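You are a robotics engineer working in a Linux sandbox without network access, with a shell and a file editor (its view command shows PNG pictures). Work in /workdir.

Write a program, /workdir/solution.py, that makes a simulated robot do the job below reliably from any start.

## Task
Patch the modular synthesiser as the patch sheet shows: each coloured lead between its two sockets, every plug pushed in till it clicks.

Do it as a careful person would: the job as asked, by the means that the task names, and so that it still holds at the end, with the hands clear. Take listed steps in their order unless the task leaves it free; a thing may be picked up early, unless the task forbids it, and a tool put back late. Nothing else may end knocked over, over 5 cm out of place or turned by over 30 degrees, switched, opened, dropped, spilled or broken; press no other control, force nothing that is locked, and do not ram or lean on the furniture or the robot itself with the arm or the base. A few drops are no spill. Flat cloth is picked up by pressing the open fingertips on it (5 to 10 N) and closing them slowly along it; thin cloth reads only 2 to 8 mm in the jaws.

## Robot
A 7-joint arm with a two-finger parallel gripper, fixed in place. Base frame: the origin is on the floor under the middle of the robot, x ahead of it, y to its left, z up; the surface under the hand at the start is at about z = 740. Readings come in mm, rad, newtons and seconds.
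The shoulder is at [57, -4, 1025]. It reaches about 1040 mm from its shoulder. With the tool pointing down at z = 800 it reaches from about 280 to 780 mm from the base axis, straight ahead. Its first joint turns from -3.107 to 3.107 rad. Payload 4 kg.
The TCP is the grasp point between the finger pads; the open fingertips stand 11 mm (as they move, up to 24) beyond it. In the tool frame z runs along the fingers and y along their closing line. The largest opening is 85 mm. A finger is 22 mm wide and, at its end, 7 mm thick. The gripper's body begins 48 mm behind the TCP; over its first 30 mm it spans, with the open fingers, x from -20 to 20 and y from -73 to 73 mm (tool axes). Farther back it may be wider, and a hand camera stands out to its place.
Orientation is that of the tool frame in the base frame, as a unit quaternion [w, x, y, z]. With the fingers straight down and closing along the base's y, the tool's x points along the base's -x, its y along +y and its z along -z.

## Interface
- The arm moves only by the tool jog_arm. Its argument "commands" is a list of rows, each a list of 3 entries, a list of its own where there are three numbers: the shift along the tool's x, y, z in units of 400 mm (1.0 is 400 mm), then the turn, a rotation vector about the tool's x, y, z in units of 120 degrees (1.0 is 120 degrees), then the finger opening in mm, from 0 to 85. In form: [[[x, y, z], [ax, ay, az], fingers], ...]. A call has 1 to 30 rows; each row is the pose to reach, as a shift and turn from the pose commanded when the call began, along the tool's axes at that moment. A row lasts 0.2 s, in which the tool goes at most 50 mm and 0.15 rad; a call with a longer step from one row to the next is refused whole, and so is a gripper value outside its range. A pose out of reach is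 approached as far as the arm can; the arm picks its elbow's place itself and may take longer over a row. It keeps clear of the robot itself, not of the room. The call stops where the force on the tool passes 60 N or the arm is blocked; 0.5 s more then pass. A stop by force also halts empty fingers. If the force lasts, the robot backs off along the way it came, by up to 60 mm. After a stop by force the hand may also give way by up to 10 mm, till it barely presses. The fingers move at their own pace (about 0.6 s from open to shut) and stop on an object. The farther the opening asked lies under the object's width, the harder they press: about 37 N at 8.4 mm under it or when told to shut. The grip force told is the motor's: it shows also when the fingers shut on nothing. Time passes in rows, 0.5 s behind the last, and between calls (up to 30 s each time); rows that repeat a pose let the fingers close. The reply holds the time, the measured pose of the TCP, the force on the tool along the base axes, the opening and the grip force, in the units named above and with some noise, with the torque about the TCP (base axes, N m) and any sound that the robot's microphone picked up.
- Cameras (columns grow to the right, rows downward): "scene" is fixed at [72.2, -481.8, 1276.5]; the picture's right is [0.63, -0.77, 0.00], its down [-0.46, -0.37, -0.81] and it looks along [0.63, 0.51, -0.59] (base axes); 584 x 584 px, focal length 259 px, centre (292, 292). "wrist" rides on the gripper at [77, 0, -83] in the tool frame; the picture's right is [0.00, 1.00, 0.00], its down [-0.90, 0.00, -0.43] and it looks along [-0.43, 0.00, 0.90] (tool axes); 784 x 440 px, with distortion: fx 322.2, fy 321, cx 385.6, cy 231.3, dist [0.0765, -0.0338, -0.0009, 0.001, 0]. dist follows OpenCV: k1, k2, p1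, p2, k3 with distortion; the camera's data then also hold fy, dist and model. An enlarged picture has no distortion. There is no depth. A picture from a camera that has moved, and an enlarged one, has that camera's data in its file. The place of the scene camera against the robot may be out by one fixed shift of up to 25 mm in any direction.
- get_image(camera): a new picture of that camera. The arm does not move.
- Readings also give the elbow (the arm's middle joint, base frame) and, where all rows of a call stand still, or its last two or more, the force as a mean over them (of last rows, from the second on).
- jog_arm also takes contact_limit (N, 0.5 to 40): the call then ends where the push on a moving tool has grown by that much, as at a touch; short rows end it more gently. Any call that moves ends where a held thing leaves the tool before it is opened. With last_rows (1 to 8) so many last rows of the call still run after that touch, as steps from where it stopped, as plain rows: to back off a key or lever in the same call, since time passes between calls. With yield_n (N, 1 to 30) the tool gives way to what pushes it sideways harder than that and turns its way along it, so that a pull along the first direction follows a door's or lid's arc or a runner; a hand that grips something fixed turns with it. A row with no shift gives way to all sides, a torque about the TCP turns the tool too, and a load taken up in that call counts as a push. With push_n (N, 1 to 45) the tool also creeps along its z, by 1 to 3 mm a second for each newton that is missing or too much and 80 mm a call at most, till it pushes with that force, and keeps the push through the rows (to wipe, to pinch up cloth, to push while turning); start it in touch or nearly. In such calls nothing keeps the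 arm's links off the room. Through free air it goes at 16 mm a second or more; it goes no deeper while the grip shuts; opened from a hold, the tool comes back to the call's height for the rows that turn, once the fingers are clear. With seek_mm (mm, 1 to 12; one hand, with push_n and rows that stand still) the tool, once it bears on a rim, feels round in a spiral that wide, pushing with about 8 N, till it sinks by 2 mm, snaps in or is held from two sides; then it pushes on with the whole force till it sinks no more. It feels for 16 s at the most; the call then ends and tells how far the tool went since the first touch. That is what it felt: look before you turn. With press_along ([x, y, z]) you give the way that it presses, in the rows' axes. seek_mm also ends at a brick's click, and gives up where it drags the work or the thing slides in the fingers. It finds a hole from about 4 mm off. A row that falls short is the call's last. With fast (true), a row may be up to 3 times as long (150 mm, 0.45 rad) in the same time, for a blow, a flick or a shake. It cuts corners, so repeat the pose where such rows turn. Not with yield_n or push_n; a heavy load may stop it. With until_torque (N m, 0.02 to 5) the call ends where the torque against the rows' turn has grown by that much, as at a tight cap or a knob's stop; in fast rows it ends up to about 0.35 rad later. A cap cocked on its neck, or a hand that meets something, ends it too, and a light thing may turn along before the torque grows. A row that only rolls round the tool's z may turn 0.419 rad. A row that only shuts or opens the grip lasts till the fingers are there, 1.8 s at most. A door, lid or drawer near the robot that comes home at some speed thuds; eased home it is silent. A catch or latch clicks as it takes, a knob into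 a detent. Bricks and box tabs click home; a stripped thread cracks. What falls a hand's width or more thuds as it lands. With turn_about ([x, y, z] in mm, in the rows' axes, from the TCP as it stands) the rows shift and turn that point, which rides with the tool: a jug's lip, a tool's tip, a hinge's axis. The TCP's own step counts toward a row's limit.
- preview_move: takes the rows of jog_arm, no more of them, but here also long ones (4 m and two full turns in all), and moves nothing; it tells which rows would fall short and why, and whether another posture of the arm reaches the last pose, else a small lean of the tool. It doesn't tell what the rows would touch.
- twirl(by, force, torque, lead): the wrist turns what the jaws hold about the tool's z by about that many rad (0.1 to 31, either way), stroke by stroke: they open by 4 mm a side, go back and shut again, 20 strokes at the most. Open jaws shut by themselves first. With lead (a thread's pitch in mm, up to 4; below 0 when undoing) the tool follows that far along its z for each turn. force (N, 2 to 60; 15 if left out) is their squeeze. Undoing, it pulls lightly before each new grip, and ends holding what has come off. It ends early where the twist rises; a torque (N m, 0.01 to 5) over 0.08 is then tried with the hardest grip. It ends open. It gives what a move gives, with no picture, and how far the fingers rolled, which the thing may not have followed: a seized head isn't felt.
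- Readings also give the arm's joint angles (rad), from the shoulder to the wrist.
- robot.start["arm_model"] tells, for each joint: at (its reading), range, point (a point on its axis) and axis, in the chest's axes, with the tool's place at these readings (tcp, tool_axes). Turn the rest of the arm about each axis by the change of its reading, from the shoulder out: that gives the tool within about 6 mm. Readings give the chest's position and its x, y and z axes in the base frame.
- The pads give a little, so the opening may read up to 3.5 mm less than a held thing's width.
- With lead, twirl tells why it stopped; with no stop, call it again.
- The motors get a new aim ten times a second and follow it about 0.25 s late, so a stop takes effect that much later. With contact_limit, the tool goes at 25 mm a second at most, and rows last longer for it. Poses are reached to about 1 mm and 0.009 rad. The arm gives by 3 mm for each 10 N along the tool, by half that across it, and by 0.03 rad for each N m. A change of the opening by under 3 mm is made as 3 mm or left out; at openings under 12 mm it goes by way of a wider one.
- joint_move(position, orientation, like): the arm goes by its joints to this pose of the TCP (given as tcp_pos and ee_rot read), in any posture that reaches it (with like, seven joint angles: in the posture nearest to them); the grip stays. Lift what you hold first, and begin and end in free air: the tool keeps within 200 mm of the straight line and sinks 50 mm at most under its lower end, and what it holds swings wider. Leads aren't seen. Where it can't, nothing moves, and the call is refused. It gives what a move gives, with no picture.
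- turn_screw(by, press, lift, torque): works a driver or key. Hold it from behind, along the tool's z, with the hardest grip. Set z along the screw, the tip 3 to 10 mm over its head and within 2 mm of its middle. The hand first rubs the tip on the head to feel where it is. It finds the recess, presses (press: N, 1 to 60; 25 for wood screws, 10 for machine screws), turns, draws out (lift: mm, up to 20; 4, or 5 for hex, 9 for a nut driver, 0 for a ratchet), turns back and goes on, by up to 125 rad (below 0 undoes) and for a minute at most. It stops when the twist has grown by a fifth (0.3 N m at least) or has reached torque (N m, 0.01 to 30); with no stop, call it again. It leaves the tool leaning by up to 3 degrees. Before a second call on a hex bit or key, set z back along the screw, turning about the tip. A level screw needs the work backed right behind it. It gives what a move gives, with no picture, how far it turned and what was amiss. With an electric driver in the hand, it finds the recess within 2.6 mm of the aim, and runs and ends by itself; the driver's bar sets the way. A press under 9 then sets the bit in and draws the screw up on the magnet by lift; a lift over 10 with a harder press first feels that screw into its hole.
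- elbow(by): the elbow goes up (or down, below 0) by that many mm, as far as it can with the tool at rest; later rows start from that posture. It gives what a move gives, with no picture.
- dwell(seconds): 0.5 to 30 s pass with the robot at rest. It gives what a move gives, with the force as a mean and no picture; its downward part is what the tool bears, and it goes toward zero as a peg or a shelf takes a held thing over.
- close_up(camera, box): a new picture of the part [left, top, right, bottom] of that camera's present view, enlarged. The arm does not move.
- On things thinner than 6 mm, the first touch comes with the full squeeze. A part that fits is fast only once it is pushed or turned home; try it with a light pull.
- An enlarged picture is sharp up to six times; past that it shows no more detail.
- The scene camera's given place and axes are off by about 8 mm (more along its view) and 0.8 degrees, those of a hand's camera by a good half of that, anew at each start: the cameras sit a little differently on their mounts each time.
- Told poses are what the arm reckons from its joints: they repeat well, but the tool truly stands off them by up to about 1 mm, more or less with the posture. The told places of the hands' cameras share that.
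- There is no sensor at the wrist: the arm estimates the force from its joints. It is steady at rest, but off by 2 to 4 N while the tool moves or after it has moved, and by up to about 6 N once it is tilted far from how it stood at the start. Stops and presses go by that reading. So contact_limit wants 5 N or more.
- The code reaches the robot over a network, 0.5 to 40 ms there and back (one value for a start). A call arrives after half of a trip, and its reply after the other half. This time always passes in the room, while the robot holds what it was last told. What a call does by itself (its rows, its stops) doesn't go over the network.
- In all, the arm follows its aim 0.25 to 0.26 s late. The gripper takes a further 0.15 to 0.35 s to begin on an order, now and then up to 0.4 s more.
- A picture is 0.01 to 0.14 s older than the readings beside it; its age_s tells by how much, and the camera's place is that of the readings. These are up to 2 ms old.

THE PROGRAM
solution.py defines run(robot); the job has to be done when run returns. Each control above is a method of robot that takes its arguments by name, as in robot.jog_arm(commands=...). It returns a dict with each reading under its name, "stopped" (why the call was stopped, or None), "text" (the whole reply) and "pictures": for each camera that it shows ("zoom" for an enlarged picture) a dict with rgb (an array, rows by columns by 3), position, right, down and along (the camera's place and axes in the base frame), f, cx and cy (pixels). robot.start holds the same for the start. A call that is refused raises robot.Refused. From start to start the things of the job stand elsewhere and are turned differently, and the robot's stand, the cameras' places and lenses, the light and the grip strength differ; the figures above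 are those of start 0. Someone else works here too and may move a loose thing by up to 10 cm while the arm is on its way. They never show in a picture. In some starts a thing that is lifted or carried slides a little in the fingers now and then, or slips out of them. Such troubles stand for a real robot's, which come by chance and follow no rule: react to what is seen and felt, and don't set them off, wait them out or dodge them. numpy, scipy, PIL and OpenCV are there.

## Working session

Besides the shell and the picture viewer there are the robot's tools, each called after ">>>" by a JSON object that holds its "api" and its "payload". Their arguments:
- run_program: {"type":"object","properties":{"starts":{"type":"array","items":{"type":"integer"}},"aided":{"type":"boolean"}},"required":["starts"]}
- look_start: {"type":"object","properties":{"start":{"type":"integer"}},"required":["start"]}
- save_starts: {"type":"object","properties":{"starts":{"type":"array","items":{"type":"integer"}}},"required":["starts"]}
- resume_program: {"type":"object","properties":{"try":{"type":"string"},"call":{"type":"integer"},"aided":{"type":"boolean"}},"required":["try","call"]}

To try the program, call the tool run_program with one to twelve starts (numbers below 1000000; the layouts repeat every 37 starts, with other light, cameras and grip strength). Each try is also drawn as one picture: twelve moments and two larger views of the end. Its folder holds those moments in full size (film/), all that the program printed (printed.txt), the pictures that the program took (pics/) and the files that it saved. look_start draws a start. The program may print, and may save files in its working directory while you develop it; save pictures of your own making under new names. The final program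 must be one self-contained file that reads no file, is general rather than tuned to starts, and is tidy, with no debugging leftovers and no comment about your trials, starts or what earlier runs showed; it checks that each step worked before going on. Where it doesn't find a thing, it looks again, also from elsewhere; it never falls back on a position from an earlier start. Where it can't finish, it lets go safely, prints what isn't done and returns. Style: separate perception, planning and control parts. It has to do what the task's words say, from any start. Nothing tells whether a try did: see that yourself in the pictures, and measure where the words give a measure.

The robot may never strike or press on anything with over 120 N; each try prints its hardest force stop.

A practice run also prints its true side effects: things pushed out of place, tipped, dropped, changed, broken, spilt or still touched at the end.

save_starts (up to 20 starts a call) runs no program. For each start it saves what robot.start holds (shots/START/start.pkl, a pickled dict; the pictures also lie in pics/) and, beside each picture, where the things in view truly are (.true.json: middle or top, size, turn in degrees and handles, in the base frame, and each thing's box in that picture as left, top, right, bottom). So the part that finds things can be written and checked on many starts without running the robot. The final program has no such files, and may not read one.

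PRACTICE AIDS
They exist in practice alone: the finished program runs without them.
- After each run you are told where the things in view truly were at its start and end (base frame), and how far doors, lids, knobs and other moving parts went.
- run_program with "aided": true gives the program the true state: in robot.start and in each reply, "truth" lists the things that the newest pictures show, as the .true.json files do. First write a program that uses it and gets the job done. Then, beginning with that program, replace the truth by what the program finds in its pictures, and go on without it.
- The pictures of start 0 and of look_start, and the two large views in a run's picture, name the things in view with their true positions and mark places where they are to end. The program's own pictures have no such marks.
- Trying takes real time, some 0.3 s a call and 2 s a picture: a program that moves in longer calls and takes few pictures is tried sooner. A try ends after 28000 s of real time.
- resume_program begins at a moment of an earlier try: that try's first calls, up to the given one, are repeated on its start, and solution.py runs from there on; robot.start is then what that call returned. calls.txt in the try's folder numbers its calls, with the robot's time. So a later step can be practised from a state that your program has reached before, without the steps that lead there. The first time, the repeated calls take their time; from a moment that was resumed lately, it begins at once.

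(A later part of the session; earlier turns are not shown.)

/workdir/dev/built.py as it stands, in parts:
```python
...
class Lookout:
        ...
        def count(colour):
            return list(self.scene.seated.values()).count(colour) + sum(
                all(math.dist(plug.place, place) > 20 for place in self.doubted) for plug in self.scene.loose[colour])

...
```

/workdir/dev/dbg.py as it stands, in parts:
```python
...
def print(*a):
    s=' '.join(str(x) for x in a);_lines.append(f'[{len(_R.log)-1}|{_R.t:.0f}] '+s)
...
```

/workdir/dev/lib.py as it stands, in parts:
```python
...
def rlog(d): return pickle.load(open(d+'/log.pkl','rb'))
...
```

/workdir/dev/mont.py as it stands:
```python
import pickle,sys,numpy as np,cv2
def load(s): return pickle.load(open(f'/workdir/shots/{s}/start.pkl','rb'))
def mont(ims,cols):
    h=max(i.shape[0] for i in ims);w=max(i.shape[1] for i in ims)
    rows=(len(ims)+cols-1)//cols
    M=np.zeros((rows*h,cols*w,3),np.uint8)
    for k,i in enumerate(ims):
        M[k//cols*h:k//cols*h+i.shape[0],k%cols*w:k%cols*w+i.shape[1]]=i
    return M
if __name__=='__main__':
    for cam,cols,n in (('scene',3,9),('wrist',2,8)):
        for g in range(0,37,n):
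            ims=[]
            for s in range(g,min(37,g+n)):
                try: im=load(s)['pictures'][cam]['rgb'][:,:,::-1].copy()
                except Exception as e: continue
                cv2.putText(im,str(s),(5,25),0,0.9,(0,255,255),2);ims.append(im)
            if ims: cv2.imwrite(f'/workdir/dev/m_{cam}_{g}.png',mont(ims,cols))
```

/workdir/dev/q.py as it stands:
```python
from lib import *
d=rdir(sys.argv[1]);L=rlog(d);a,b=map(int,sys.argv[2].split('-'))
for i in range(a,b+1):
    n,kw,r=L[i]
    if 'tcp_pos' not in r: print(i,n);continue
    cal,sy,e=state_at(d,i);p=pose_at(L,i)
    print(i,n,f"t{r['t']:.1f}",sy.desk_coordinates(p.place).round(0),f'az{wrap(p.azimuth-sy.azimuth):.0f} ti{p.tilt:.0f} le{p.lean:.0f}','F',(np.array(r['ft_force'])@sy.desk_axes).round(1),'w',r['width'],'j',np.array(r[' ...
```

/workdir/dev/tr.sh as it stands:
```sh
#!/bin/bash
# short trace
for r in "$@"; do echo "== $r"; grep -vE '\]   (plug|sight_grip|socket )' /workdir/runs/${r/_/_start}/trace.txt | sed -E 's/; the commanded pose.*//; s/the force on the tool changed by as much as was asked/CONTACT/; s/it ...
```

>>> {"api": "run_program", "payload": {"starts": [371,372,374,375,376,378,379,380,381,382,386,387], "aided": true}}

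```text
start 371: the program ran to its end; ended at 1236 s after 433 calls; force stops 0; side effects: none; picture: runs/046_start371/film.png
truly, at the start (base frame, mm): red synthesiser lead middle [529.0, 269.0, 743.0]; red synthesiser plug middle [409.0, 271.0, 747.0], turned -80.0 degrees; red synthesiser plug middle [417.0, 226.0, 747.0], turned -80.0 degrees; yellow synthesiser lead middle [100.0, 750.0, 743.0]; yellow synthesiser plug middle [-35.0, 739.0, 747.0], turned -76.0 degrees; yellow synthesiser plug middle [-24.0, 695.0, 747.0], turned -76.0 degrees; blue synthesiser lead middle [240.0, 495.0, 743.0]; blue synthesiser plug middle [253.0, 375.0, 747.0], turned 17.0 degrees; blue synthesiser plug middle [296.0, 388.0, 747.0], turned 17.0 degrees; green synthesiser lead middle [196.0, 636.0, 743.0]; green synthesiser plug middle [115.0, 546.0, 747.0], turned -31.0 degrees; green synthesiser plug middle [155.0, 523.0, 747.0], turned -31.0 degrees; purple synthesiser lead middle [809.0, 224.0, 743.0]; purple synthesiser plug middle [694.0, 187.0, 747.0], turned -61.0 degrees; purple synthesiser plug middle [716.0, 147.0, 747.0], turned -61.0 degrees
truly, at the end (base frame, mm): red synthesiser lead middle [212.0, 544.0, 824.0]; red synthesiser plug middle [338.0, 542.0, 800.0], turned 123.0 degrees; red synthesiser plug middle [261.0, 663.0, 800.0], turned 142.0 degrees; yellow synthesiser lead middle [259.0, 494.0, 828.0]; yellow synthesiser plug middle [280.0, 633.0, 800.0], turned 95.0 degrees; yellow synthesiser plug middle [397.0, 452.0, 800.0], turned 116.0 degrees; blue synthesiser lead middle [244.0, 487.0, 819.0]; blue synthesiser plug middle [358.0, 512.0, 800.0], turned 98.0 degrees; blue synthesiser plug middle [319.0, 573.0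, 800.0], turned 123.0 degrees; green synthesiser lead middle [330.0, 432.0, 813.0]; green synthesiser plug middle [436.0, 391.0, 800.0], turned 116.0 degrees; green synthesiser plug middle [377.0, 482.0, 800.0], turned -85.0 degrees; purple synthesiser lead middle [341.0, 335.0, 823.0]; purple synthesiser plug middle [455.0, 360.0, 800.0], turned 96.0 degrees; purple synthesiser plug middle [416.0, 421.0, 800.0], turned 124.0 degrees; modular synthesiser middle [424.0, 533.0, 804.0], turned -57.0 degrees
[433|1236] Patched: red 1 to 5, yellow 2 to 8, blue 4 to 6, green 7 to 10, purple 9 to 11 | setbacks 2 | real 1490

start 372: the program ran to its end; ended at 1206 s after 442 calls; force stops 0; side effects: none; picture: runs/046_start372/film.png
truly, at the start (base frame, mm): red synthesiser lead middle [621.0, 270.0, 743.0]; red synthesiser plug middle [525.0, 198.0, 747.0], turned -42.0 degrees; red synthesiser plug middle [559.0, 167.0, 747.0], turned -42.0 degrees; yellow synthesiser lead middle [153.0, 770.0, 745.0]; green synthesiser lead middle [157.0, 698.0, 743.0]; purple synthesiser lead middle [740.0, 219.0, 743.0]; purple synthesiser plug middle [699.0, 106.0, 747.0], turned -9.0 degrees; purple synthesiser plug middle [744.0, 99.0, 747.0], turned -9.0 degrees; modular synthesiser middle [487.0, 500.0, 804.0], turned -52.0 degrees
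truly, at the end (base frame, mm): red synthesiser lead middle [278.0, 522.0, 832.0]; red synthesiser plug middle [323.0, 628.0, 800.0], turned 18.0 degrees; red synthesiser plug middle [406.0, 511.0, 800.0], turned 118.0 degrees; yellow synthesiser lead middle [321.0, 462.0, 823.0]; yellow synthesiser plug middle [469.0, 422.0, 800.0], turned 6.0 degrees; yellow synthesiser plug middle [344.0, 599.0, 800.0], turned 64.0 degrees; blue synthesiser lead middle [319.0, 445.0, 817.0]; blue synthesiser plug middle [427.0, 481.0, 800.0], turned 125.0 degrees; blue synthesiser plug middle [386.0, 540.0, 800.0], turned 154.0 degrees; green synthesiser lead middle [390.0, 347.0, 829.0]; green synthesiser plug middle [510.0, 364.0, 800.0], turned 99.0 degrees; green synthesiser plug middle [448.0, 452.0, 800.0], turned 126.0 degrees; purple synthesiser lead middle [427.0, 303.0, 827.0]; purple synthesiser plug middle [490.0, 393.0, 800.0], turned 126.0 degrees; purple synthesiser plug middle [531.0, 334.0, 801.0], turned -164.0 degrees; modular synthesiser middle [492.0, 505.0, 804.0], turned -55.0 degrees
[442|1206] Patched: red 1 to 5, yellow 2 to 8, blue 4 to 6, green 7 to 10, purple 9 to 11 | setbacks 2 | real 1663

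start 374: the program ran to its end; ended at 876 s after 336 calls; force stops 0; side effects: none; picture: runs/046_start374/film.png
truly, at the start (base frame, mm): red synthesiser lead middle [655.0, 174.0, 743.0]; red synthesiser plug middle [544.0, 131.0, 747.0], turned -59.0 degrees; red synthesiser plug middle [567.0, 92.0, 747.0], turned -59.0 degrees; yellow synthesiser lead middle [214.0, 797.0, 743.0]; yellow synthesiser plug middle [109.0, 712.0, 747.0], turned -41.0 degrees; yellow synthesiser plug middle [143.0, 682.0, 747.0], turned -41.0 degrees; blue synthesiser lead middle [395.0, 297.0, 743.0]; blue synthesiser plug middle [437.0, 184.0, 747.0], turned 31.0 degrees; blue synthesiser plug middle [476.0, 208.0, 747.0], turned 31.0 degrees; green synthesiser lead middle [193.0, 642.0, 743.0]; green synthesiser plug middle [109.0, 556.0, 747.0], turned -33.0 degrees; green synthesiser plug middle [147.0, 531.0, 747.0], turned -33.0 degrees; purple synthesiser lead middle [776.0, 181.0, 744.0]; purple synthesiser plug middle [749.0, 71.0, 748.0], turned -3.0 degrees; purple synthesiser plug middle [697.0, 97.0, 747.0], turned -50.0 degrees
truly, at the end (base frame, mm): red synthesiser lead middle [303.0, 456.0, 826.0]; red synthesiser plug middle [430.0, 477.0, 800.0], turned 106.0 degrees; red synthesiser plug middle [329.0, 578.0, 800.0], turned 131.0 degrees; yellow synthesiser lead middle [361.0, 410.0, 826.0]; yellow synthesiser plug middle [354.0, 553.0, 800.0], turned 106.0 degrees; yellow synthesiser plug middle [506.0, 400.0, 800.0], turned 129.0 degrees; blue synthesiser lead middle [342.0, 413.0, 826.0]; blue synthesiser plug middle [456.0, 451.0, 800.0], turned 107.0 degrees; blue synthesiser plug middle [405.0, 502.0, 800.0],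 turned 128.0 degrees; green synthesiser lead middle [456.0, 301.0, 825.0]; green synthesiser plug middle [557.0, 349.0, 800.0], turned 108.0 degrees; green synthesiser plug middle [481.0, 425.0, 800.0], turned 130.0 degrees; purple synthesiser lead middle [473.0, 292.0, 828.0]; purple synthesiser plug middle [532.0, 374.0, 800.0], turned 130.0 degrees; purple synthesiser plug middle [583.0, 324.0, 800.0], turned -159.0 degrees; modular synthesiser middle [516.0, 485.0, 804.0], turned -45.0 degrees
[336|876] Patched: red 1 to 5, yellow 2 to 8, blue 4 to 6, green 7 to 10, purple 9 to 11 | setbacks 0 | real 1187

start 375: the program ran to its end; ended at 852 s after 314 calls; force stops 0; side effects: none; picture: runs/046_start375/film.png
truly, at the start (base frame, mm): red synthesiser lead middle [504.0, -31.0, 743.0]; red synthesiser plug middle [397.0, -86.0, 747.0], turned -52.0 degrees; red synthesiser plug middle [425.0, -122.0, 747.0], turned -52.0 degrees; yellow synthesiser lead middle [582.0, 484.0, 743.0]; yellow synthesiser plug middle [463.0, 549.0, 747.0], turned -107.0 degrees; yellow synthesiser plug middle [449.0, 506.0, 747.0], turned -108.0 degrees; blue synthesiser lead middle [393.0, 140.0, 743.0]; blue synthesiser plug middle [373.0, 21.0, 747.0], turned 2.0 degrees; blue synthesiser plug middle [419.0, 22.0, 747.0], turned 2.0 degrees; green synthesiser lead middle [625.0, 447.0, 745.0]; green synthesiser plug middle [505.0, 456.0, 747.0], turned -86.0 degrees; green synthesiser plug middle [509.0, 410.0, 747.0], turned -83.0 degrees; purple synthesiser lead middle [530.0, -238.0, 743.0]; purple synthesiser plug middle [411.0, -259.0, 747.0], turned -69.0 degrees; purple synthesiser plug middle [428.0, -302.0, 747.0], turned -69.0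 degrees
truly, at the end (base frame, mm): red synthesiser lead middle [444.0, 249.0, 828.0]; red synthesiser plug middle [553.0, 184.0, 800.0], turned 92.0 degrees; red synthesiser plug middle [547.0, 328.0, 800.0], turned 115.0 degrees; yellow synthesiser lead middle [461.0, 180.0, 835.0]; yellow synthesiser plug middle [548.0, 292.0, 800.0], turned 93.0 degrees; yellow synthesiser plug middle [557.0, 76.0, 800.0], turned 122.0 degrees; blue synthesiser lead middle [443.0, 177.0, 826.0]; blue synthesiser plug middle [554.0, 148.0, 800.0], turned 90.0 degrees; blue synthesiser plug middle [551.0, 220.0, 800.0], turned 118.0 degrees; green synthesiser lead middle [456.0, 53.0, 824.0]; green synthesiser plug middle [555.0, 112.0, 800.0], turned 103.0 degrees; green synthesiser plug middle [560.0, 4.0, 800.0], turned 164.0 degrees; purple synthesiser lead middle [450.0, 2.0, 830.0]; purple synthesiser plug middle [561.0, -32.0, 800.0], turned 61.0 degrees; purple synthesiser plug middle [558.0, 40.0, 800.0], turned 95.0 degrees; modular synthesiser middle [621.0, 133.0, 804.0], turned -88.0 degrees
[314|852] Patched: red 1 to 5, yellow 2 to 8, blue 4 to 6, green 7 to 10, purple 9 to 11 | setbacks 0 | real 1193

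start 376: the program ran to its end; ended at 886 s after 325 calls; force stops 0; side effects: none; picture: runs/046_start376/film.png
truly, at the start (base frame, mm): red synthesiser lead middle [530.0, 212.0, 743.0]; red synthesiser plug middle [424.0, 156.0, 747.0], turned -51.0 degrees; red synthesiser plug middle [453.0, 120.0, 747.0], turned -51.0 degrees; yellow synthesiser lead middle [93.0, 733.0, 743.0]; yellow synthesiser plug middle [-43.0, 733.0, 747.0], turned -83.0 degrees; yellow synthesiser plug middle [-33.0, 688.0, 747.0], turned -75.0 degrees; blue synthesiser lead middle [179.0, 393.0, 743.0]; blue synthesiser plug middle [254.0, 299.0, 747.0], turned 50.0 degrees; blue synthesiser plug middle [284.0, 334.0, 747.0], turned 50.0 degrees; green synthesiser lead middle [139.0, 660.0, 743.0]; green synthesiser plug middle [34.0, 600.0, 747.0], turned -52.0 degrees; green synthesiser plug middle [64.0, 565.0, 747.0], turned -48.0 degrees; purple synthesiser lead middle [641.0, 274.0, 743.0]; purple synthesiser plug middle [602.0, 160.0, 747.0], turned -8.0 degrees; purple synthesiser plug middle [647.0, 153.0, 747.0], turned -8.0 degrees; modular synthesiser middle [345.0, 464.0, 804.0], turned -42.0 degrees
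truly, at the end (base frame, mm): red synthesiser lead middle [139.0, 418.0, 826.0]; red synthesiser plug middle [260.0, 450.0, 800.0], turned 141.0 degrees; red synthesiser plug middle [153.0, 546.0, 800.0], turned 164.0 degrees; yellow synthesiser lead middle [191.0, 376.0, 819.0]; yellow synthesiser plug middle [180.0, 522.0, 800.0], turned 114.0 degrees; yellow synthesiser plug middle [340.0, 378.0, 800.0], turned 142.0 degrees; blue synthesiser lead middle [177.0, 381.0, 823.0]; blue synthesiser plug middle [287.0, 426.0, 800.0], turned 112.0 degrees; blue synthesiser plug middle [233.0, 474.0, 800.0], turned 137.0 degrees; green synthesiser lead middle [291.0, 290.0, 829.0]; green synthesiser plug middle [314.0, 402.0, 800.0], turned 133.0 degrees; green synthesiser plug middle [394.0, 330.0, 800.0], turned -168.0 degrees; purple synthesiser lead middle [319.0, 251.0, 831.0]; purple synthesiser plug middle [421.0, 306.0, 801.0], turned 109.0 degrees; purple synthesiser plug middle [367.0, 354.0, 800.0], turned 134.0 degrees; modular synthesiser middle [345.0, 464.0, 804.0], turned -42.0 degrees
[325|886] Patched: red 1 to 5, yellow 2 to 8, blue 4 to 6, green 7 to 10, purple 9 to 11 | setbacks 0 | real 1137

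start 378: the program ran to its end; ended at 1020 s after 356 calls; force stops 0; side effects: none; picture: runs/046_start378/film.png
truly, at the start (base frame, mm): red synthesiser lead middle [608.0, 211.0, 743.0]; red synthesiser plug middle [527.0, 123.0, 747.0], turned -32.0 degrees; red synthesiser plug middle [566.0, 99.0, 747.0], turned -32.0 degrees; yellow synthesiser lead middle [134.0, 783.0, 743.0]; blue synthesiser lead middle [257.0, 383.0, 743.0]; blue synthesiser plug middle [277.0, 264.0, 747.0], turned 21.0 degrees; blue synthesiser plug middle [320.0, 280.0, 747.0], turned 20.0 degrees; green synthesiser lead middle [238.0, 662.0, 743.0]; purple synthesiser lead middle [733.0, 81.0, 743.0]; purple synthesiser plug middle [613.0, 65.0, 747.0], turned -72.0 degrees; purple synthesiser plug middle [628.0, 21.0, 747.0], turned -72.0 degrees; modular synthesiser middle [486.0, 474.0, 804.0], turned -60.0 degrees
truly, at the end (base frame, mm): red synthesiser lead middle [275.0, 495.0, 827.0]; red synthesiser plug middle [401.0, 487.0, 800.0], turned 115.0 degrees; red synthesiser plug middle [329.0, 611.0, 800.0], turned 140.0 degrees; yellow synthesiser lead middle [324.0, 437.0, 825.0]; yellow synthesiser plug middle [456.0, 393.0, 800.0], turned 126.0 degrees; yellow synthesiser plug middle [347.0, 580.0, 800.0], turned -166.0 degrees; blue synthesiser lead middle [300.0, 448.0, 823.0]; blue synthesiser plug middle [419.0, 456.0, 800.0], turned 94.0 degrees; blue synthesiser plug middle [383.0, 518.0, 800.0], turned 124.0 degrees; green synthesiser lead middle [370.0, 326.0, 824.0]; green synthesiser plug middle [492.0, 331.0, 800.0], turned 93.0 degrees; green synthesiser plug middle [438.0, 424.0, 800.0], turned 121.0 degrees; purple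 synthesiser lead middle [395.0, 280.0, 820.0]; purple synthesiser plug middle [510.0, 300.0, 800.0], turned 94.0 degrees; purple synthesiser plug middle [474.0, 362.0, 800.0], turned 120.0 degrees; modular synthesiser middle [486.0, 474.0, 804.0], turned -60.0 degrees
[356|1020] Patched: red 1 to 5, yellow 2 to 8, blue 4 to 6, green 7 to 10, purple 9 to 11 | setbacks 0 | real 1305

start 379: the program ran to its end; ended at 1248 s after 420 calls; force stops 0; side effects: none; picture: runs/046_start379/film.png
truly, at the start (base frame, mm): red synthesiser lead middle [710.0, 308.0, 743.0]; red synthesiser plug middle [625.0, 223.0, 747.0], turned -34.0 degrees; red synthesiser plug middle [663.0, 197.0, 747.0], turned -34.0 degrees; yellow synthesiser lead middle [192.0, 702.0, 743.0]; yellow synthesiser plug middle [67.0, 651.0, 747.0], turned -59.0 degrees; yellow synthesiser plug middle [91.0, 612.0, 747.0], turned -58.0 degrees; blue synthesiser lead middle [344.0, 334.0, 743.0]; blue synthesiser plug middle [401.0, 228.0, 747.0], turned 39.0 degrees; blue synthesiser plug middle [437.0, 257.0, 747.0], turned 39.0 degrees; green synthesiser lead middle [290.0, 691.0, 743.0]; green synthesiser plug middle [197.0, 614.0, 747.0], turned -40.0 degrees; green synthesiser plug middle [233.0, 585.0, 747.0], turned -38.0 degrees; purple synthesiser lead middle [763.0, 198.0, 743.0]; purple synthesiser plug middle [720.0, 85.0, 747.0], turned -10.0 degrees; purple synthesiser plug middle [765.0, 77.0, 747.0], turned -10.0 degrees
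truly, at the end (base frame, mm): red synthesiser lead middle [267.0, 425.0, 845.0]; red synthesiser plug middle [287.0, 543.0, 800.0], turned 64.0 degrees; red synthesiser plug middle [385.0, 437.0, 800.0], turned 132.0 degrees; yellow synthesiser lead middle [299.0, 379.0, 843.0]; yellow synthesiser plug middle [311.0, 516.0, 800.0], turned 138.0 degrees; yellow synthesiser plug middle [458.0, 358.0, 800.0], turned 164.0 degrees; blue synthesiser lead middle [297.0, 388.0, 842.0]; blue synthesiser plug middle [409.0, 411.0, 800.0], turned 138.0 degrees; blue synthesiser plug middle [360.0, 464.0, 800.0], turned 162.0 degrees; green synthesiser lead middle [400.0, 275.0, 823.0]; green synthesiser plug middle [434.0, 384.0, 800.0], turned 136.0 degrees; green synthesiser plug middle [507.0, 305.0, 800.0], turned -172.0 degrees; purple synthesiser lead middle [431.0, 235.0, 825.0]; purple synthesiser plug middle [483.0, 332.0, 800.0], turned 134.0 degrees; purple synthesiser plug middle [531.0, 279.0, 800.0], turned -157.0 degrees; modular synthesiser middle [471.0, 443.0, 804.0], turned -47.0 degrees
[418|1248] Patched: red 1 to 5, yellow 2 to 8, blue 4 to 6, green 7 to 10, purple 9 to 11 | setbacks 2 | real 1406

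start 380: the program ran to its end; ended at 959 s after 329 calls; force stops 0; side effects: none; picture: runs/046_start380/film.png
truly, at the start (base frame, mm): red synthesiser lead middle [278.0, -619.0, 743.0]; red synthesiser plug middle [175.0, -556.0, 747.0], turned -110.0 degrees; red synthesiser plug middle [159.0, -599.0, 747.0], turned -110.0 degrees; yellow synthesiser lead middle [722.0, -82.0, 743.0]; yellow synthesiser plug middle [641.0, 26.0, 747.0], turned -133.0 degrees; yellow synthesiser plug middle [610.0, -7.0, 747.0], turned -133.0 degrees; blue synthesiser lead middle [288.0, -279.0, 743.0]; blue synthesiser plug middle [192.0, -353.0, 747.0], turned -41.0 degrees; blue synthesiser plug middle [227.0, -384.0, 747.0], turned -41.0 degrees; green synthesiser lead middle [576.0, -151.0, 743.0]; green synthesiser plug middle [463.0, -109.0, 747.0], turned -99.0 degrees; green synthesiser plug middle [456.0, -155.0, 747.0], turned -99.0 degrees; purple synthesiser lead middle [64.0, -720.0, 743.0]; purple synthesiser plug middle [62.0, -600.0, 747.0], turned -168.0 degrees; purple synthesiser plug middle [17.0, -609.0, 747.0], turned -168.0 degrees
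truly, at the end (base frame, mm): red synthesiser lead middle [419.0, -188.0, 823.0]; red synthesiser plug middle [451.0, -310.0, 800.0], turned 46.0 degrees; red synthesiser plug middle [547.0, -203.0, 800.0], turned 74.0 degrees; yellow synthesiser lead middle [382.0, -248.0, 830.0]; yellow synthesiser plug middle [523.0, -229.0, 800.0], turned 49.0 degrees; yellow synthesiser plug middle [379.0, -390.0, 800.0], turned 77.0 degrees; blue synthesiser lead middle [375.0, -234.0, 813.0]; blue synthesiser plug middle [427.0, -336.0, 800.0], turned 17.0 degrees; blue synthesiser plug middle [475.0, -283.0, 800.0], turned 43.0 degrees; green synthesiser lead middle [289.0, -328.0, 829.0]; green synthesiser plug middle [330.0, -443.0, 800.0], turned 22.0 degrees; green synthesiser plug middle [403.0, -363.0, 800.0], turned 48.0 degrees; purple synthesiser lead middle [250.0, -369.0, 829.0]; purple synthesiser plug middle [306.0, -470.0, 800.0], turned 21.0 degrees; purple synthesiser plug middle [354.0, -417.0, 800.0], turned 48.0 degrees; modular synthesiser middle [464.0, -394.0, 804.0], turned -132.0 degrees
[329|959] Patched: red 1 to 5, yellow 2 to 8, blue 4 to 6, green 7 to 10, purple 9 to 11 | setbacks 0 | real 1203

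start 381: the program ran to its end; ended at 948 s after 341 calls; force stops 0; side effects: none; picture: runs/046_start381/film.png
truly, at the start (base frame, mm): red synthesiser lead middle [591.0, 175.0, 744.0]; red synthesiser plug middle [461.0, 162.0, 747.0], turned -78.0 degrees; red synthesiser plug middle [494.0, 129.0, 747.0], turned -80.0 degrees; yellow synthesiser lead middle [54.0, 719.0, 743.0]; yellow synthesiser plug middle [-80.0, 695.0, 747.0], turned -70.0 degrees; yellow synthesiser plug middle [-64.0, 652.0, 747.0], turned -70.0 degrees; blue synthesiser lead middle [141.0, 420.0, 743.0]; blue synthesiser plug middle [162.0, 301.0, 747.0], turned 21.0 degrees; blue synthesiser plug middle [205.0, 318.0, 747.0], turned 21.0 degrees; green synthesiser lead middle [154.0, 604.0, 743.0]; green synthesiser plug middle [121.0, 520.0, 747.0], turned -43.0 degrees; green synthesiser plug middle [154.0, 489.0, 747.0], turned -43.0 degrees; purple synthesiser lead middle [597.0, 115.0, 744.0]; purple synthesiser plug middle [501.0, 57.0, 747.0], turned -45.0 degrees; purple synthesiser plug middle [521.0, 12.0, 747.0], turned -43.0 degrees; modular synthesiser middle [376.0, 513.0, 804.0], turned -51.0 degrees
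truly, at the end (base frame, mm): red synthesiser lead middle [163.0, 503.0, 826.0]; red synthesiser plug middle [290.0, 513.0, 800.0], turned 123.0 degrees; red synthesiser plug middle [199.0, 625.0, 800.0], turned 154.0 degrees; yellow synthesiser lead middle [217.0, 455.0, 827.0]; yellow synthesiser plug middle [222.0, 597.0, 800.0], turned 105.0 degrees; yellow synthesiser plug middle [358.0, 429.0, 800.0], turned 134.0 degrees; blue synthesiser lead middle [203.0, 448.0, 816.0]; blue synthesiser plug middle [312.0, 485.0, 800.0], turned 103.0 degrees; blue synthesiser plug middle [267.0, 541.0, 800.0], turned 125.0 degrees; green synthesiser lead middle [315.0, 332.0, 809.0]; green synthesiser plug middle [403.0, 374.0, 800.0], turned 123.0 degrees; green synthesiser plug middle [335.0, 457.0, 800.0], turned 126.0 degrees; purple synthesiser lead middle [317.0, 306.0, 830.0]; purple synthesiser plug middle [426.0, 346.0, 800.0], turned 102.0 degrees; purple synthesiser plug middle [381.0, 401.0, 800.0], turned 134.0 degrees; modular synthesiser middle [376.0, 513.0, 804.0], turned -51.0 degrees
[339|948] Patched: red 1 to 5, yellow 2 to 8, blue 4 to 6, green 7 to 10, purple 9 to 11 | setbacks 0 | real 1201

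start 382: the program ran to its end; ended at 1523 s after 542 calls; force stops 0; side effects: none; picture: runs/046_start382/film.png
truly, at the start (base frame, mm): red synthesiser lead middle [617.0, 317.0, 743.0]; red synthesiser plug middle [496.0, 293.0, 747.0], turned -57.0 degrees; red synthesiser plug middle [521.0, 255.0, 747.0], turned -57.0 degrees; yellow synthesiser lead middle [204.0, 795.0, 743.0]; yellow synthesiser plug middle [89.0, 725.0, 747.0], turned -49.0 degrees; yellow synthesiser plug middle [119.0, 690.0, 747.0], turned -49.0 degrees; blue synthesiser lead middle [324.0, 407.0, 743.0]; blue synthesiser plug middle [417.0, 329.0, 747.0], turned 61.0 degrees; blue synthesiser plug middle [439.0, 370.0, 747.0], turned 61.0 degrees; green synthesiser lead middle [314.0, 787.0, 743.0]; green synthesiser plug middle [208.0, 729.0, 747.0], turned -50.0 degrees; green synthesiser plug middle [238.0, 694.0, 747.0], turned -50.0 degrees; purple synthesiser lead middle [702.0, 188.0, 743.0]; purple synthesiser plug middle [587.0, 152.0, 747.0], turned -62.0 degrees; purple synthesiser plug middle [609.0, 111.0, 747.0], turned -62.0 degrees
truly, at the end (base frame, mm): red synthesiser lead middle [295.0, 492.0, 821.0]; red synthesiser plug middle [419.0, 531.0, 800.0], turned 149.0 degrees; red synthesiser plug middle [303.0, 616.0, 800.0], turned 156.0 degrees; yellow synthesiser lead middle [364.0, 455.0, 829.0]; yellow synthesiser plug middle [332.0, 594.0, 800.0], turned 152.0 degrees; yellow synthesiser plug middle [506.0, 467.0, 801.0], turned 172.0 degrees; blue synthesiser lead middle [354.0, 443.0, 819.0]; blue synthesiser plug middle [448.0, 509.0, 800.0], turned 136.0 degrees; blue synthesiser plug middle [390.0, 552.0, 800.0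], turned 171.0 degrees; green synthesiser lead middle [454.0, 371.0, 822.0]; green synthesiser plug middle [564.0, 424.0, 800.0], turned 118.0 degrees; green synthesiser plug middle [477.0, 488.0, 800.0], turned 136.0 degrees; purple synthesiser lead middle [499.0, 336.0, 824.0]; purple synthesiser plug middle [593.0, 403.0, 800.0], turned 114.0 degrees; purple synthesiser plug middle [535.0, 445.0, 800.0], turned 144.0 degrees; modular synthesiser middle [502.0, 553.0, 804.0], turned -36.0 degrees
[542|1523] Patched: red 1 to 5, yellow 2 to 8, blue 4 to 6, green 7 to 10, purple 9 to 11 | setbacks 3 | real 1623

start 386: the program ran to its end; ended at 911 s after 339 calls; force stops 0; side effects: none; picture: runs/046_start386/film.png
truly, at the start (base frame, mm): red synthesiser lead middle [480.0, 253.0, 743.0]; red synthesiser plug middle [363.0, 224.0, 747.0], turned -65.0 degrees; red synthesiser plug middle [383.0, 182.0, 747.0], turned -65.0 degrees; yellow synthesiser lead middle [79.0, 766.0, 743.0]; yellow synthesiser plug middle [-23.0, 677.0, 747.0], turned -59.0 degrees; blue synthesiser lead middle [227.0, 367.0, 743.0]; blue synthesiser plug middle [317.0, 286.0, 747.0], turned 59.0 degrees; blue synthesiser plug middle [341.0, 325.0, 747.0], turned 59.0 degrees; green synthesiser lead middle [179.0, 595.0, 743.0]; green synthesiser plug middle [58.0, 589.0, 747.0], turned -76.0 degrees; green synthesiser plug middle [70.0, 544.0, 747.0], turned -76.0 degrees; purple synthesiser lead middle [611.0, 303.0, 743.0]; purple synthesiser plug middle [564.0, 192.0, 747.0], turned -12.0 degrees; purple synthesiser plug middle [609.0, 182.0, 747.0], turned -12.0 degrees; modular synthesiser middle [371.0, 528.0, 804.0], turned -55.0 degrees
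truly, at the end (base frame, mm): red synthesiser lead middle [159.0, 531.0, 830.0]; red synthesiser plug middle [285.0, 534.0, 800.0], turned 126.0 degrees; red synthesiser plug middle [203.0, 652.0, 800.0], turned 144.0 degrees; yellow synthesiser lead middle [205.0, 476.0, 828.0]; yellow synthesiser plug middle [224.0, 623.0, 800.0], turned 97.0 degrees; yellow synthesiser plug middle [347.0, 446.0, 800.0], turned 124.0 degrees; blue synthesiser lead middle [188.0, 484.0, 827.0]; blue synthesiser plug middle [306.0, 505.0, 800.0], turned 99.0 degrees; blue synthesiser plug middle [265.0, 564.0, 800.0], turned 130.0 degrees; green synthesiser lead middle [266.0, 372.0, 821.0]; green synthesiser plug middle [388.0, 386.0, 800.0], turned 96.0 degrees; green synthesiser plug middle [326.0, 475.0, 800.0], turned 120.0 degrees; purple synthesiser lead middle [297.0, 326.0, 835.0]; purple synthesiser plug middle [408.0, 357.0, 801.0], turned 99.0 degrees; purple synthesiser plug middle [367.0, 416.0, 800.0], turned 123.0 degrees; modular synthesiser middle [371.0, 528.0, 804.0], turned -55.0 degrees
[336|911] Patched: red 1 to 5, yellow 2 to 8, blue 4 to 6, green 7 to 10, purple 9 to 11 | setbacks 0 | real 1166

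start 387: the program ran to its end; ended at 969 s after 361 calls; force stops 0; side effects: none; picture: runs/046_start387/film.png
truly, at the start (base frame, mm): red synthesiser lead middle [595.0, -190.0, 743.0]; red synthesiser plug middle [475.0, -200.0, 747.0], turned -74.0 degrees; red synthesiser plug middle [488.0, -244.0, 747.0], turned -74.0 degrees; yellow synthesiser lead middle [603.0, 496.0, 743.0]; yellow synthesiser plug middle [468.0, 493.0, 747.0], turned -79.0 degrees; yellow synthesiser plug middle [477.0, 448.0, 747.0], turned -79.0 degrees; blue synthesiser lead middle [473.0, 120.0, 743.0]; blue synthesiser plug middle [422.0, 10.0, 747.0], turned -14.0 degrees; blue synthesiser plug middle [466.0, -1.0, 747.0], turned -14.0 degrees; green synthesiser lead middle [697.0, 413.0, 743.0]; green synthesiser plug middle [577.0, 413.0, 747.0], turned -79.0 degrees; green synthesiser plug middle [586.0, 368.0, 747.0], turned -79.0 degrees; purple synthesiser lead middle [705.0, -345.0, 743.0]; purple synthesiser plug middle [596.0, -294.0, 747.0], turned -104.0 degrees; purple synthesiser plug middle [584.0, -338.0, 747.0], turned -104.0 degrees; modular synthesiser middle [687.0, 80.0, 804.0], turned -72.0 degrees
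truly, at the end (base frame, mm): red synthesiser lead middle [484.0, 144.0, 828.0]; red synthesiser plug middle [606.0, 110.0, 800.0], turned 104.0 degrees; red synthesiser plug middle [562.0, 247.0, 800.0], turned 133.0 degrees; yellow synthesiser lead middle [518.0, 82.0, 835.0]; yellow synthesiser plug middle [573.0, 213.0, 800.0], turned 108.0 degrees; yellow synthesiser plug middle [640.0, 8.0, 801.0], turned 140.0 degrees; blue synthesiser lead middle [503.0, 73.0, 826.0]; blue synthesiser plug middle [618.0, 76.0, 800.0], turned 110.0 degrees; blue synthesiser plug middle [595.0, 145.0, 800.0], turned 136.0 degrees; green synthesiser lead middle [542.0, -40.0, 827.0]; green synthesiser plug middle [662.0, -61.0, 800.0], turned 81.0 degrees; green synthesiser plug middle [629.0, 42.0, 800.0], turned 103.0 degrees; purple synthesiser lead middle [558.0, -94.0, 828.0]; purple synthesiser plug middle [673.0, -95.0, 800.0], turned 82.0 degrees; purple synthesiser plug middle [651.0, -27.0, 800.0], turned 108.0 degrees; modular synthesiser middle [687.0, 80.0, 804.0], turned -72.0 degrees
[361|968] Patched: red 1 to 5, yellow 2 to 8, blue 4 to 6, green 7 to 10, purple 9 to 11 | setbacks 0 | real 1200
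```

```bash
cd /workdir/dev; cp -r src src_v12; ls ../runs | tail -3; for s in 371 372 379 382; do ./tr.sh 046_$s | grep -E -B3 "==|Setback|unplug|press_again|push_home|hop" | cut -c1-130; done; cat > snaps.py <<'E'
from lib import *
for d in sorted(glob.glob(f'/workdir/runs/{sys.argv[1]}_start*')):
    t=open(d+'/trace.txt').read()
    L=rlog(d);F=max(np.linalg.norm(x[2]['ft_force']) for x in L if 'ft_force' in x[2])
    print(d[-3:],'snap',t.count('snap'),'pop',t.count('pop'),'thud',t.count('thud'),'left',t.count('left the tool'),'F',round(F),end=' | ')
E
python snaps.py 045; echo; python snaps.py 046
```

```text
046_start382
046_start386
046_start387
== 046_371
--
[84|256] make green@[-187 98 7.] az-163 tilt14.0 f0 l0 -> 7 park[268 100.] turn163 draw[-489 213.] bend1 
[97|286]  ~ CONTACT
[97|286] bring_back
[100|290] Setback: CONTACT
--
[110|322] make green@[-231 111 7.] az-164 tilt18.0 f0 l0 -> 7 park[-232 100.] turn164 draw[-442 205.] bend-1 
[123|360]  ~ CONTACT
[123|360] bring_back
[126|365] Setback: CONTACT
[136|396]   loop red 26 off None
[136|396]   loop green -12 off None
[136|396] unhook  green -1
[136|396] hop -1 [-13 -4.] [ -7 -72.]
== 046_372
--
[82|232] make red@[305 70 7.] az-170 tilt18.0 f0 l0 -> 5 park[-304 100.] turn170 draw[536 56.] bend1 
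[115|337] make red@[-156 117 7.] az71 tilt27.0 f0 l0 -> 1 turn-71 
[138|402]  ~ went: [5.1, 3.7, -4.2]
[139|403] push_home 1
--
[150|428]   draw_out False
[164|473]   socket_gap 1 red 13.0
[164|473]   gaps {6: 1.2, 4: 0.0, 5: 1.2, 1: 13.0}
[164|473] press_again 1 13.0
[173|503] push_home 1
--
[231|679] lay_down  8 [ 7.8 -9.6 18.9] th18.3 [570.10442356 113.7091855  740.53671483]
[233|692]  ~ CONTACT
[233|692]   lowered short by 2.8
[233|692] Setback: the plug did not go home in socket 8
--
[282|807]   lowered short by 12.5
[285|811]  ~ CONTACT
[285|811]   lowered short by 6.0
[286|812] Setback: the fingers did not get down beside the plug
== 046_379
[22|71] make blue@[ 97 134 7.] az-94 tilt18.0 f0 l0 -> 6 park[-268 100.] turn94 bend-1 
[49|152] make blue@[-194 113 7.] az66 tilt18.0 f0 l0 -> 4 turn-66 
[53|180] Setback: joint_move was refused: it found no way there; nothing moved
[63|217] make blue@[-193 112 7.] az67 tilt18.0 f0 l0 -> 4 turn-67 
[67|244] Setback: joint_move was refused: it found no way there; nothing moved
== 046_382
--
[338|941]   lowered short by 12.3
[341|945]  ~ CONTACT
[341|945]   lowered short by 12.7
[342|946] Setback: the fingers did not get down beside the plug
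--
[370|1032]   lowered short by 12.4
[373|1037]  ~ CONTACT
[373|1037]   lowered short by 12.7
[374|1038] Setback: the fingers did not get down beside the plug
--
[412|1155]   lowered short by 12.1
[415|1159]  ~ CONTACT
[415|1159]   lowered short by 12.7
[416|1161] Setback: the fingers did not get down beside the plug
331 snap 11 pop 1 thud 0 left 0 F 6 | 333 snap 10 pop 0 thud 0 left 0 F 8 | 336 snap 10 pop 0 thud 0 left 0 F 7 | 340 snap 10 pop 0 thud 0 left 0 F 6 | 346 snap 10 pop 0 thud 0 left 0 F 9 | 347 snap 11 pop 1 thud 0 left 0 F 30 | 348 snap 10 pop 0 thud 0 left 0 F 8 | 351 snap 10 pop 0 thud 0 left 0 F 9 | 352 snap 10 pop 0 thud 0 left 0 F 36 | 360 snap 10 pop 0 thud 0 left 0 F 27 | 365 snap 10 pop 0 thud 0 left 0 F 7 | 389 snap 10 pop 0 thud 0 left 0 F 9 | 
371 snap 10 pop 0 thud 0 left 0 F 8 | 372 snap 10 pop 0 thud 0 left 1 F 32 | 374 snap 10 pop 0 thud 0 left 0 F 6 | 375 snap 10 pop 0 thud 0 left 0 F 5 | 376 snap 10 pop 0 thud 0 left 0 F 9 | 378 snap 10 pop 0 thud 0 left 0 F 5 | 379 snap 10 pop 0 thud 0 left 0 F 6 | 380 snap 10 pop 0 thud 0 left 0 F 6 | 381 snap 10 pop 0 thud 0 left 0 F 8 | 382 snap 10 pop 0 thud 0 left 0 F 9 | 386 snap 10 pop 0 thud 0 left 0 F 6 | 387 snap 10 pop 0 thud 0 left 0 F 6 | 
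```

```bash
cd /workdir/dev; ./tr.sh 046_372 | sed -n 5,50p | cut -c1-140; python q.py 046_372 135-151 | cut -c1-100,150-230; ./tr.sh 046_379 | sed -n 3,12p | cut -c1-140;  ./tr.sh 046_382 | grep -E "make|Setback" | sed -n 7,20p | cut -c1-140; grep -E "sight_grip|socket " ../runs/046_start372/trace.txt | awk -F'[[|]' '($2>=125 && $2<=140)||($2>=200 && $2<=231)'
```

```text
[115|337] make red@[-156 117 7.] az71 tilt27.0 f0 l0 -> 1 turn-71 
[138|402]  ~ went: [5.1, 3.7, -4.2]
[139|403] push_home 1
[142|411]  ~ the held thing left the tool
[150|428]   draw_out False
[164|473]   socket_gap 1 red 13.0
[164|473]   gaps {6: 1.2, 4: 0.0, 5: 1.2, 1: 13.0}
[164|473] press_again 1 13.0
[173|503] push_home 1
[174|505]  ~ heard: snap
[185|529] make yellow@[-370 155 7.] az164 tilt18.0 f0 l0 -> 8 park[364 100.] turn-164 bend1 
[214|631]  ~ went: [-0.4, 0.7, -0.7]
[222|654]  ~ went: [-0.1, 0.5, -0.8]
[230|677]  ~ went: [0.5, 0.2, -0.3]
[231|679] lay_down  8 [ 7.8 -9.6 18.9] th18.3 [570.10442356 113.7091855  740.53671483]
[233|692]  ~ CONTACT
[233|692]   lowered short by 2.8
[233|692] Setback: the plug did not go home in socket 8
[243|713] make yellow@[ 82 122 7.] az59 tilt27.0 f0 l0 -> 2 park[148 100.] turn-59 bend1 
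[270|787] make yellow@[-13 137 7.] az-83 tilt18.0 f0 l0 -> 8 turn83 
[279|803]  ~ CONTACT
[279|803]   lowered short by 13.6
[282|807]  ~ CONTACT
[282|807]   lowered short by 12.5
[285|811]  ~ CONTACT
[285|811]   lowered short by 6.0
[286|812] Setback: the fingers did not get down beside the plug
[294|835] make yellow@[ -9 137 7.] az-86 tilt18.0 f0 l0 -> 8 turn86 
[324|902] make green@[-292 189 7.] az-157 tilt18.0 f0 l0 -> 7 park[268 100.] turn157 bend1 
[356|995] make green@[194 108 7.] az-64 tilt18.0 f0 l0 -> 10 turn64 
[389|1074] make purple@[435 -10 7.] az-135 tilt18.0 f0 l0 -> 9 park[340 100.] turn135 draw[451 221.] bend-1 
[417|1158] make purple@[202 116 7.] az-78 tilt18.0 f0 l0 -> 11 turn78 
[442|1206] Patched: red 1 to 5, yellow 2 to 8, blue 4 to 6, green 7 to 10, purple 9 to 11
135 jog_arm t382.9 [-198.   53.  119.] az0 ti-9 le0 F [ 1.3 -0.7 -0.8] w 14.4 j [ 1.46  1.12  0.9    
136 close_up
137 jog_arm t384.5 [-198.   36.  107.] az-0 ti-8 le-0 F [ 0.4 -0.4 -0.5] w 14.4 j [ 1.42  1.16  0.9  2 
138 jog_arm t402.4 [-199.   18.   95.] az1 ti-10 le-1 F [-2.2 12.4 -4.6] w 14.4 j [ 1.34  1.25  0.88mm': 4, 'turn_about': [-43.06478411011944, -0.5793454923247774, 44.42152495652385
139 jog_arm t403.3 [-199.   18.   95.] az0 ti-9 le0 F [-2.  11.5 -5.5] w 14.4 j [ 1.36  1.22  0.88  
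140 jog_arm t405.8 [-199.    5.   93.] az0 ti-9 le0 F [ 0.6 24.4  8.8] w 14.4 j [ 1.3   1.27  0.88  
141 jog_arm t408.3 [-199.    6.   93.] az0 ti-8 le0 F [-4.5  6.7 -1.7] w 14.4 j [ 1.33  1.25  0.88  
142 jog_arm t410.9 [-199.  -16.   95.] az-1 ti-9 le0 F [1.5 3.1 1.3] w 0.0 j [ 1.17  1.37  0.86  0.1in row 10: the held thing left the tool; the command
143 jog_arm t413.4 [-199.  -16.   95.] az-0 ti-9 le0 F [1.9 5.  1.1] w 0.0 j [ 1.17  1.37  0.86  0.1
144 jog_arm t415.2 [-199.  -16.   95.] az-0 ti-9 le0 F [-1.5  0.2 -1.1] w 19.9 j [ 1.17  1.37  0.86 
145 jog_arm t416.9 [-201.    1.  106.] az-0 ti-8 le1 F [ 0.6 -1.1 -1.1] w 19.9 j [ 1.3   1.26  0.89 
146 jog_arm t418.2 [-201.    1.  107.] az-0 ti-8 le1 F [-0.2 -0.8 -1.4] w 0.0 j [ 1.3   1.26  0.89  
147 jog_arm t420.4 [-198.  -19.   97.] az-1 ti-8 le0 F [4.6 8.  9.8] w 0.0 j [ 1.17  1.37  0.88  0.1
148 jog_arm t422.9 [-199.  -18.   95.] az-1 ti-9 le1 F [1.8 2.6 5.3] w 0.0 j [ 1.16  1.38  0.88  0.0
149 jog_arm t425.4 [-200.    9.  111.] az-0 ti-9 le1 F [ 0.1  0.5 -0.9] w 0.0 j [ 1.32  1.23  0.9   0 
150 jog_arm t427.7 [-198.  -18.   95.] az-0 ti-9 le1 F [-0.7 -0.6 -1. ] w 0.0 j [ 1.18  1.36  0.87   
151 jog_arm t429.0 [-198.  -18.   95.] az-0 ti-9 le1 F [-1.  -0.2 -0.8] w 24.0 j [ 1.18  1.36  0.87 
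[49|152] make blue@[-194 113 7.] az66 tilt18.0 f0 l0 -> 4 turn-66 
[53|180] Setback: joint_move was refused: it found no way there; nothing moved
[63|217] make blue@[-193 112 7.] az67 tilt18.0 f0 l0 -> 4 turn-67 
[67|244] Setback: joint_move was refused: it found no way there; nothing moved
[77|281] make blue@[-193 112 7.] az67 tilt0.0 f0 l0 -> [-135 126 7.] turn0 
[105|356] make blue@[-134 126 7.] az67 tilt18.0 f0 l0 -> 4 turn-67 
[142|469] make green@[-313 8 7.] az-173 tilt14.0 f0 l0 -> 7 park[268 100.] turn-187 bend-1 
[179|606] make green@[127 109 7.] az-84 tilt18.0 f0 l0 -> 10 turn84 
[208|664] make red@[308 -49 7.] az-166 tilt0.0 f0 l0 -> [325 9 7.] turn0 
[236|748] make purple@[423 -12 7.] az-143 tilt18.0 f0 l0 -> 9 park[340 100.] turn143 bend-1 
[204|582] make green@[171 107 7.] az-55 tilt27.0 f0 l0 -> 10 turn55 
[251|707] make purple@[354 219 7.] az154 tilt27.0 f0 l0 -> 9 park[340 100.] turn-154 bend1 
[278|782] make purple@[285 106 7.] az-66 tilt27.0 f0 l0 -> 11 turn66 
[325|917] make yellow@[-430 34 7.] az-173 tilt0.0 f0 l0 -> [-423 93 7.] turn-80 
[342|946] Setback: the fingers did not get down beside the plug
[358|1005] make yellow@[-418 34 7.] az153 tilt0.0 f0 l0 -> [-383 83 7.] turn-40 
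[374|1038] Setback: the fingers did not get down beside the plug
[400|1133] make yellow@[-418 35 7.] az155 tilt0.0 f0 l0 -> [-412 94 7.] turn-40 
[416|1161] Setback: the fingers did not get down beside the plug
[432|1219] make yellow@[-417 33 7.] az156 tilt14.0 f1 l0 -> [-363 58 7.] turn-40 
[457|1270] make yellow@[-363 58 7.] az140 tilt0.0 f0 l0 -> [-387 113 7.] turn-40 
[481|1335] make yellow@[-437 55 7.] az116 tilt27.0 f0 l0 -> 2 park[-472 100.] turn-116 draw[-650 267.] bend-1 
[513|1432] make yellow@[-412 120 7.] az75 tilt27.0 f0 l0 -> 8 turn-75 
[131|370]   sight_grip [ 3.8  0.4 19.7] th27.9
[134|382]   sight_grip [ 4.8  0.2 19.3] th27.8
[134|382]   socket [-0.7 -0.  -0. ]
[136|383]   sight_grip [ 4.7 -0.2 19.1] th27.9
[136|383]   socket [-0.4  0.1  0. ]
[202|571]   sight_grip None
[208|610]   sight_grip None
[209|610]   socket [-0.   0.1 -0.2]
[211|612]   sight_grip None
[212|612]   socket [-0.   0.2 -0.2]
[216|633]   sight_grip None
[217|633]   socket [ 0.   0.1 -0.2]
[219|635]   sight_grip None
[220|635]   socket [ 0.   0.1 -0.2]
[224|656]   sight_grip None
[225|656]   socket [ 0.1  0.2 -0.3]
[227|658]   sight_grip None
[228|658]   socket None
```

```bash
cd /workdir/dev; python q.py 046_372 193-201 | cut -c1-150; python q.py 046_372 136-141 | cut -c1-140;python q.py 046_372 172-175 | cut -c1-140; python q.py 046_379 49-53 | cut -c1-140;  python q.py 046_382 334-342 | cut -c1-140; grep -E "  plug" ../runs/046_start372/trace.txt | awk -F'[[|]' '($2>=190 && $2<=200)'
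```

```text
193 close_up
194 jog_arm t560.9 [-346.  160.  113.] az168 ti18 le0 F [-0.6  0.5 -0.1] w 35.5 j [ 1.26  1.3  -0.82  0.37 -2.65 -1.71  2.  ] {} 4 
195 close_up
196 jog_arm t562.2 [-346.  160.  113.] az168 ti18 le0 F [-0.4  0.6 -0.2] w 24.0 j [ 1.26  1.3  -0.82  0.37 -2.65 -1.71  2.  ] {} 2 
197 jog_arm t563.7 [-375.  176.   57.] az168 ti18 le0 F [-0.1  0.4 -0.2] w 23.5 j [ 1.31  1.39 -0.82  0.35 -2.62 -1.64  1.98] {} 5 
198 jog_arm t566.1 [-374.  176.   27.] az168 ti18 le-0 F [-0.4  0.8 -0.9] w 23.5 j [ 1.29  1.41 -0.83  0.42 -2.61 -1.56  1.97] {'contact_limit': 7.0} 
199 jog_arm t567.6 [-361.  160.   28.] az169 ti18 le0 F [ 0.1  1.1 -1. ] w 23.5 j [ 1.29  1.43 -0.83  0.34 -2.6  -1.62  2.03] {'contact_limit': 14.0} 
200 jog_arm t568.9 [-361.  160.   28.] az169 ti18 le0 F [-0.2  0.7 -1.1] w 14.9 j [ 1.29  1.43 -0.83  0.34 -2.6  -1.62  2.02] {} 2 
201 jog_arm t570.7 [-358.  162.   52.] az169 ti19 le-0 F [-0.6  0.3 -0.6] w 14.9 j [ 1.27  1.4  -0.85  0.36 -2.6  -1.64  2.02] {'contact_limit': 14.0}
136 close_up
137 jog_arm t384.5 [-198.   36.  107.] az-0 ti-8 le-0 F [ 0.4 -0.4 -0.5] w 14.4 j [ 1.42  1.16  0.9   0.73  2.31 -1.62 -0.22] {'contact_limi
138 jog_arm t402.4 [-199.   18.   95.] az1 ti-10 le-1 F [-2.2 12.4 -4.6] w 14.4 j [ 1.34  1.25  0.88  0.53  2.29 -1.71 -0.27] {'push_n': 30.
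139 jog_arm t403.3 [-199.   18.   95.] az0 ti-9 le0 F [-2.  11.5 -5.5] w 14.4 j [ 1.36  1.22  0.88  0.6   2.28 -1.66 -0.25] {} 2 
140 jog_arm t405.8 [-199.    5.   93.] az0 ti-9 le0 F [ 0.6 24.4  8.8] w 14.4 j [ 1.3   1.27  0.88  0.45  2.26 -1.72 -0.3 ] {'push_n': 30.0}
141 jog_arm t408.3 [-199.    6.   93.] az0 ti-8 le0 F [-4.5  6.7 -1.7] w 14.4 j [ 1.33  1.25  0.88  0.53  2.27 -1.67 -0.27] {'push_n': 5.0} 
172 jog_arm t501.6 [-201.   11.   96.] az-2 ti-8 le-0 F [ 1.1  0.9 -0.6] w 23.5 j [ 1.12  1.18 -0.16  0.54  0.08  1.55  2.56] {'contact_limi
173 jog_arm t502.9 [-202.   11.   97.] az-2 ti-8 le0 F [-1.2  0.9  0.2] w 14.9 j [ 1.12  1.18 -0.17  0.54  0.08  1.54  2.57] {} 2 
174 jog_arm t505.4 [-202.   -0.   90.] az-2 ti-9 le-0 F [ 4.4 25.6 17.9] w 14.9 j [ 1.12  1.3  -0.16  0.3   0.07  1.69  2.59] {'push_n': 30.
175 jog_arm t507.9 [-202.    0.   89.] az-2 ti-8 le0 F [-1.6  3.9  3.5] w 14.9 j [ 1.12  1.24 -0.16  0.42  0.08  1.61  2.58] {'push_n': 5.0}
49 get_image
50 joint_move t156.9 [152.  77. 415.] az-32 ti29 le-19 F [ 1.3  0.  -1.1] w 84.8 j [ 0.83  0.18 -0.05  1.48 -2.56 -1.3  -0.71] {} 0 
51 joint_move t160.6 [286.  79. 812.] az-30 ti86 le9 F [1.3 0.9 1.3] w 84.8 j [ 0.38 -0.21  0.02  1.48 -2.53 -0.27 -0.75] {} 0 
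52 joint_move t176.0 [209.  45. 810.] az-17 ti86 le-27 F [-0.4  0.2  2.2] w 84.8 j [ 0.29 -0.21 -0.05  1.48  2.57 -0.27  1.  ] {} 0 
53 joint_move t179.9 [-295.  213.  411.] az80 ti31 le10 F [1.5 0.2 1.2] w 84.8 j [ 1.16  0.18 -0.07  1.48  2.61 -1.29  0.97] {} 0 
334 jog_arm t935.7 [-442.   68.   31.] az168 ti-0 le0 F [-0.4  2.2  8.6] w 24.1 j [ 1.56  1.28  0.02  0.5  -0.01  1.37 -0.83] {'contact_limi
335 jog_arm t936.9 [-441.   69.   45.] az168 ti0 le0 F [0.3 0.1 0.2] w 23.7 j [ 1.56  1.26  0.01  0.5  -0.01  1.4  -0.83] {} 3 
336 jog_arm t937.8 [-442.   68.   51.] az168 ti-0 le-0 F [0.6 1.3 1.1] w 23.7 j [ 1.56  1.25  0.01  0.5  -0.01  1.4  -0.82] {} 2 
337 jog_arm t939.0 [-439.   58.   54.] az168 ti-0 le-0 F [0.1 0.3 1.8] w 23.7 j [ 1.54  1.28  0.01  0.41 -0.01  1.45 -0.82] {} 3 
338 jog_arm t940.9 [-439.   57.   37.] az167 ti-0 le-0 F [0.6 0.  2.2] w 23.7 j [ 1.54  1.3   0.02  0.44 -0.01  1.41 -0.83] {'contact_limit'
339 jog_arm t942.0 [-439.   57.   57.] az167 ti-0 le0 F [0.4 1.1 1.3] w 23.7 j [ 1.55  1.29  0.02  0.38 -0.01  1.47 -0.83] {} 3 
340 jog_arm t943.2 [-426.   46.   55.] az168 ti0 le0 F [0.4 1.3 2. ] w 23.7 j [ 1.52  1.31  0.02  0.36 -0.01  1.48 -0.8 ] {} 3 
341 jog_arm t945.3 [-434.   35.   37.] az168 ti-0 le-0 F [-0.6 -0.   1.5] w 23.7 j [ 1.52  1.43  0.02  0.13 -0.02  1.58 -0.8 ] {'contact_lim
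342 jog_arm t946.4 [-425.   46.   57.] az168 ti-0 le-0 F [-1.1  0.2  0.1] w 23.7 j [ 1.52  1.29  0.01  0.39 -0.01  1.46 -0.79] {} 3 
[193|560]   plug [-370.1  156.6    7.3] az168.2 p-0.0
[195|561]   plug [-370.   156.5    7.2] az168.2 p-0.1
```

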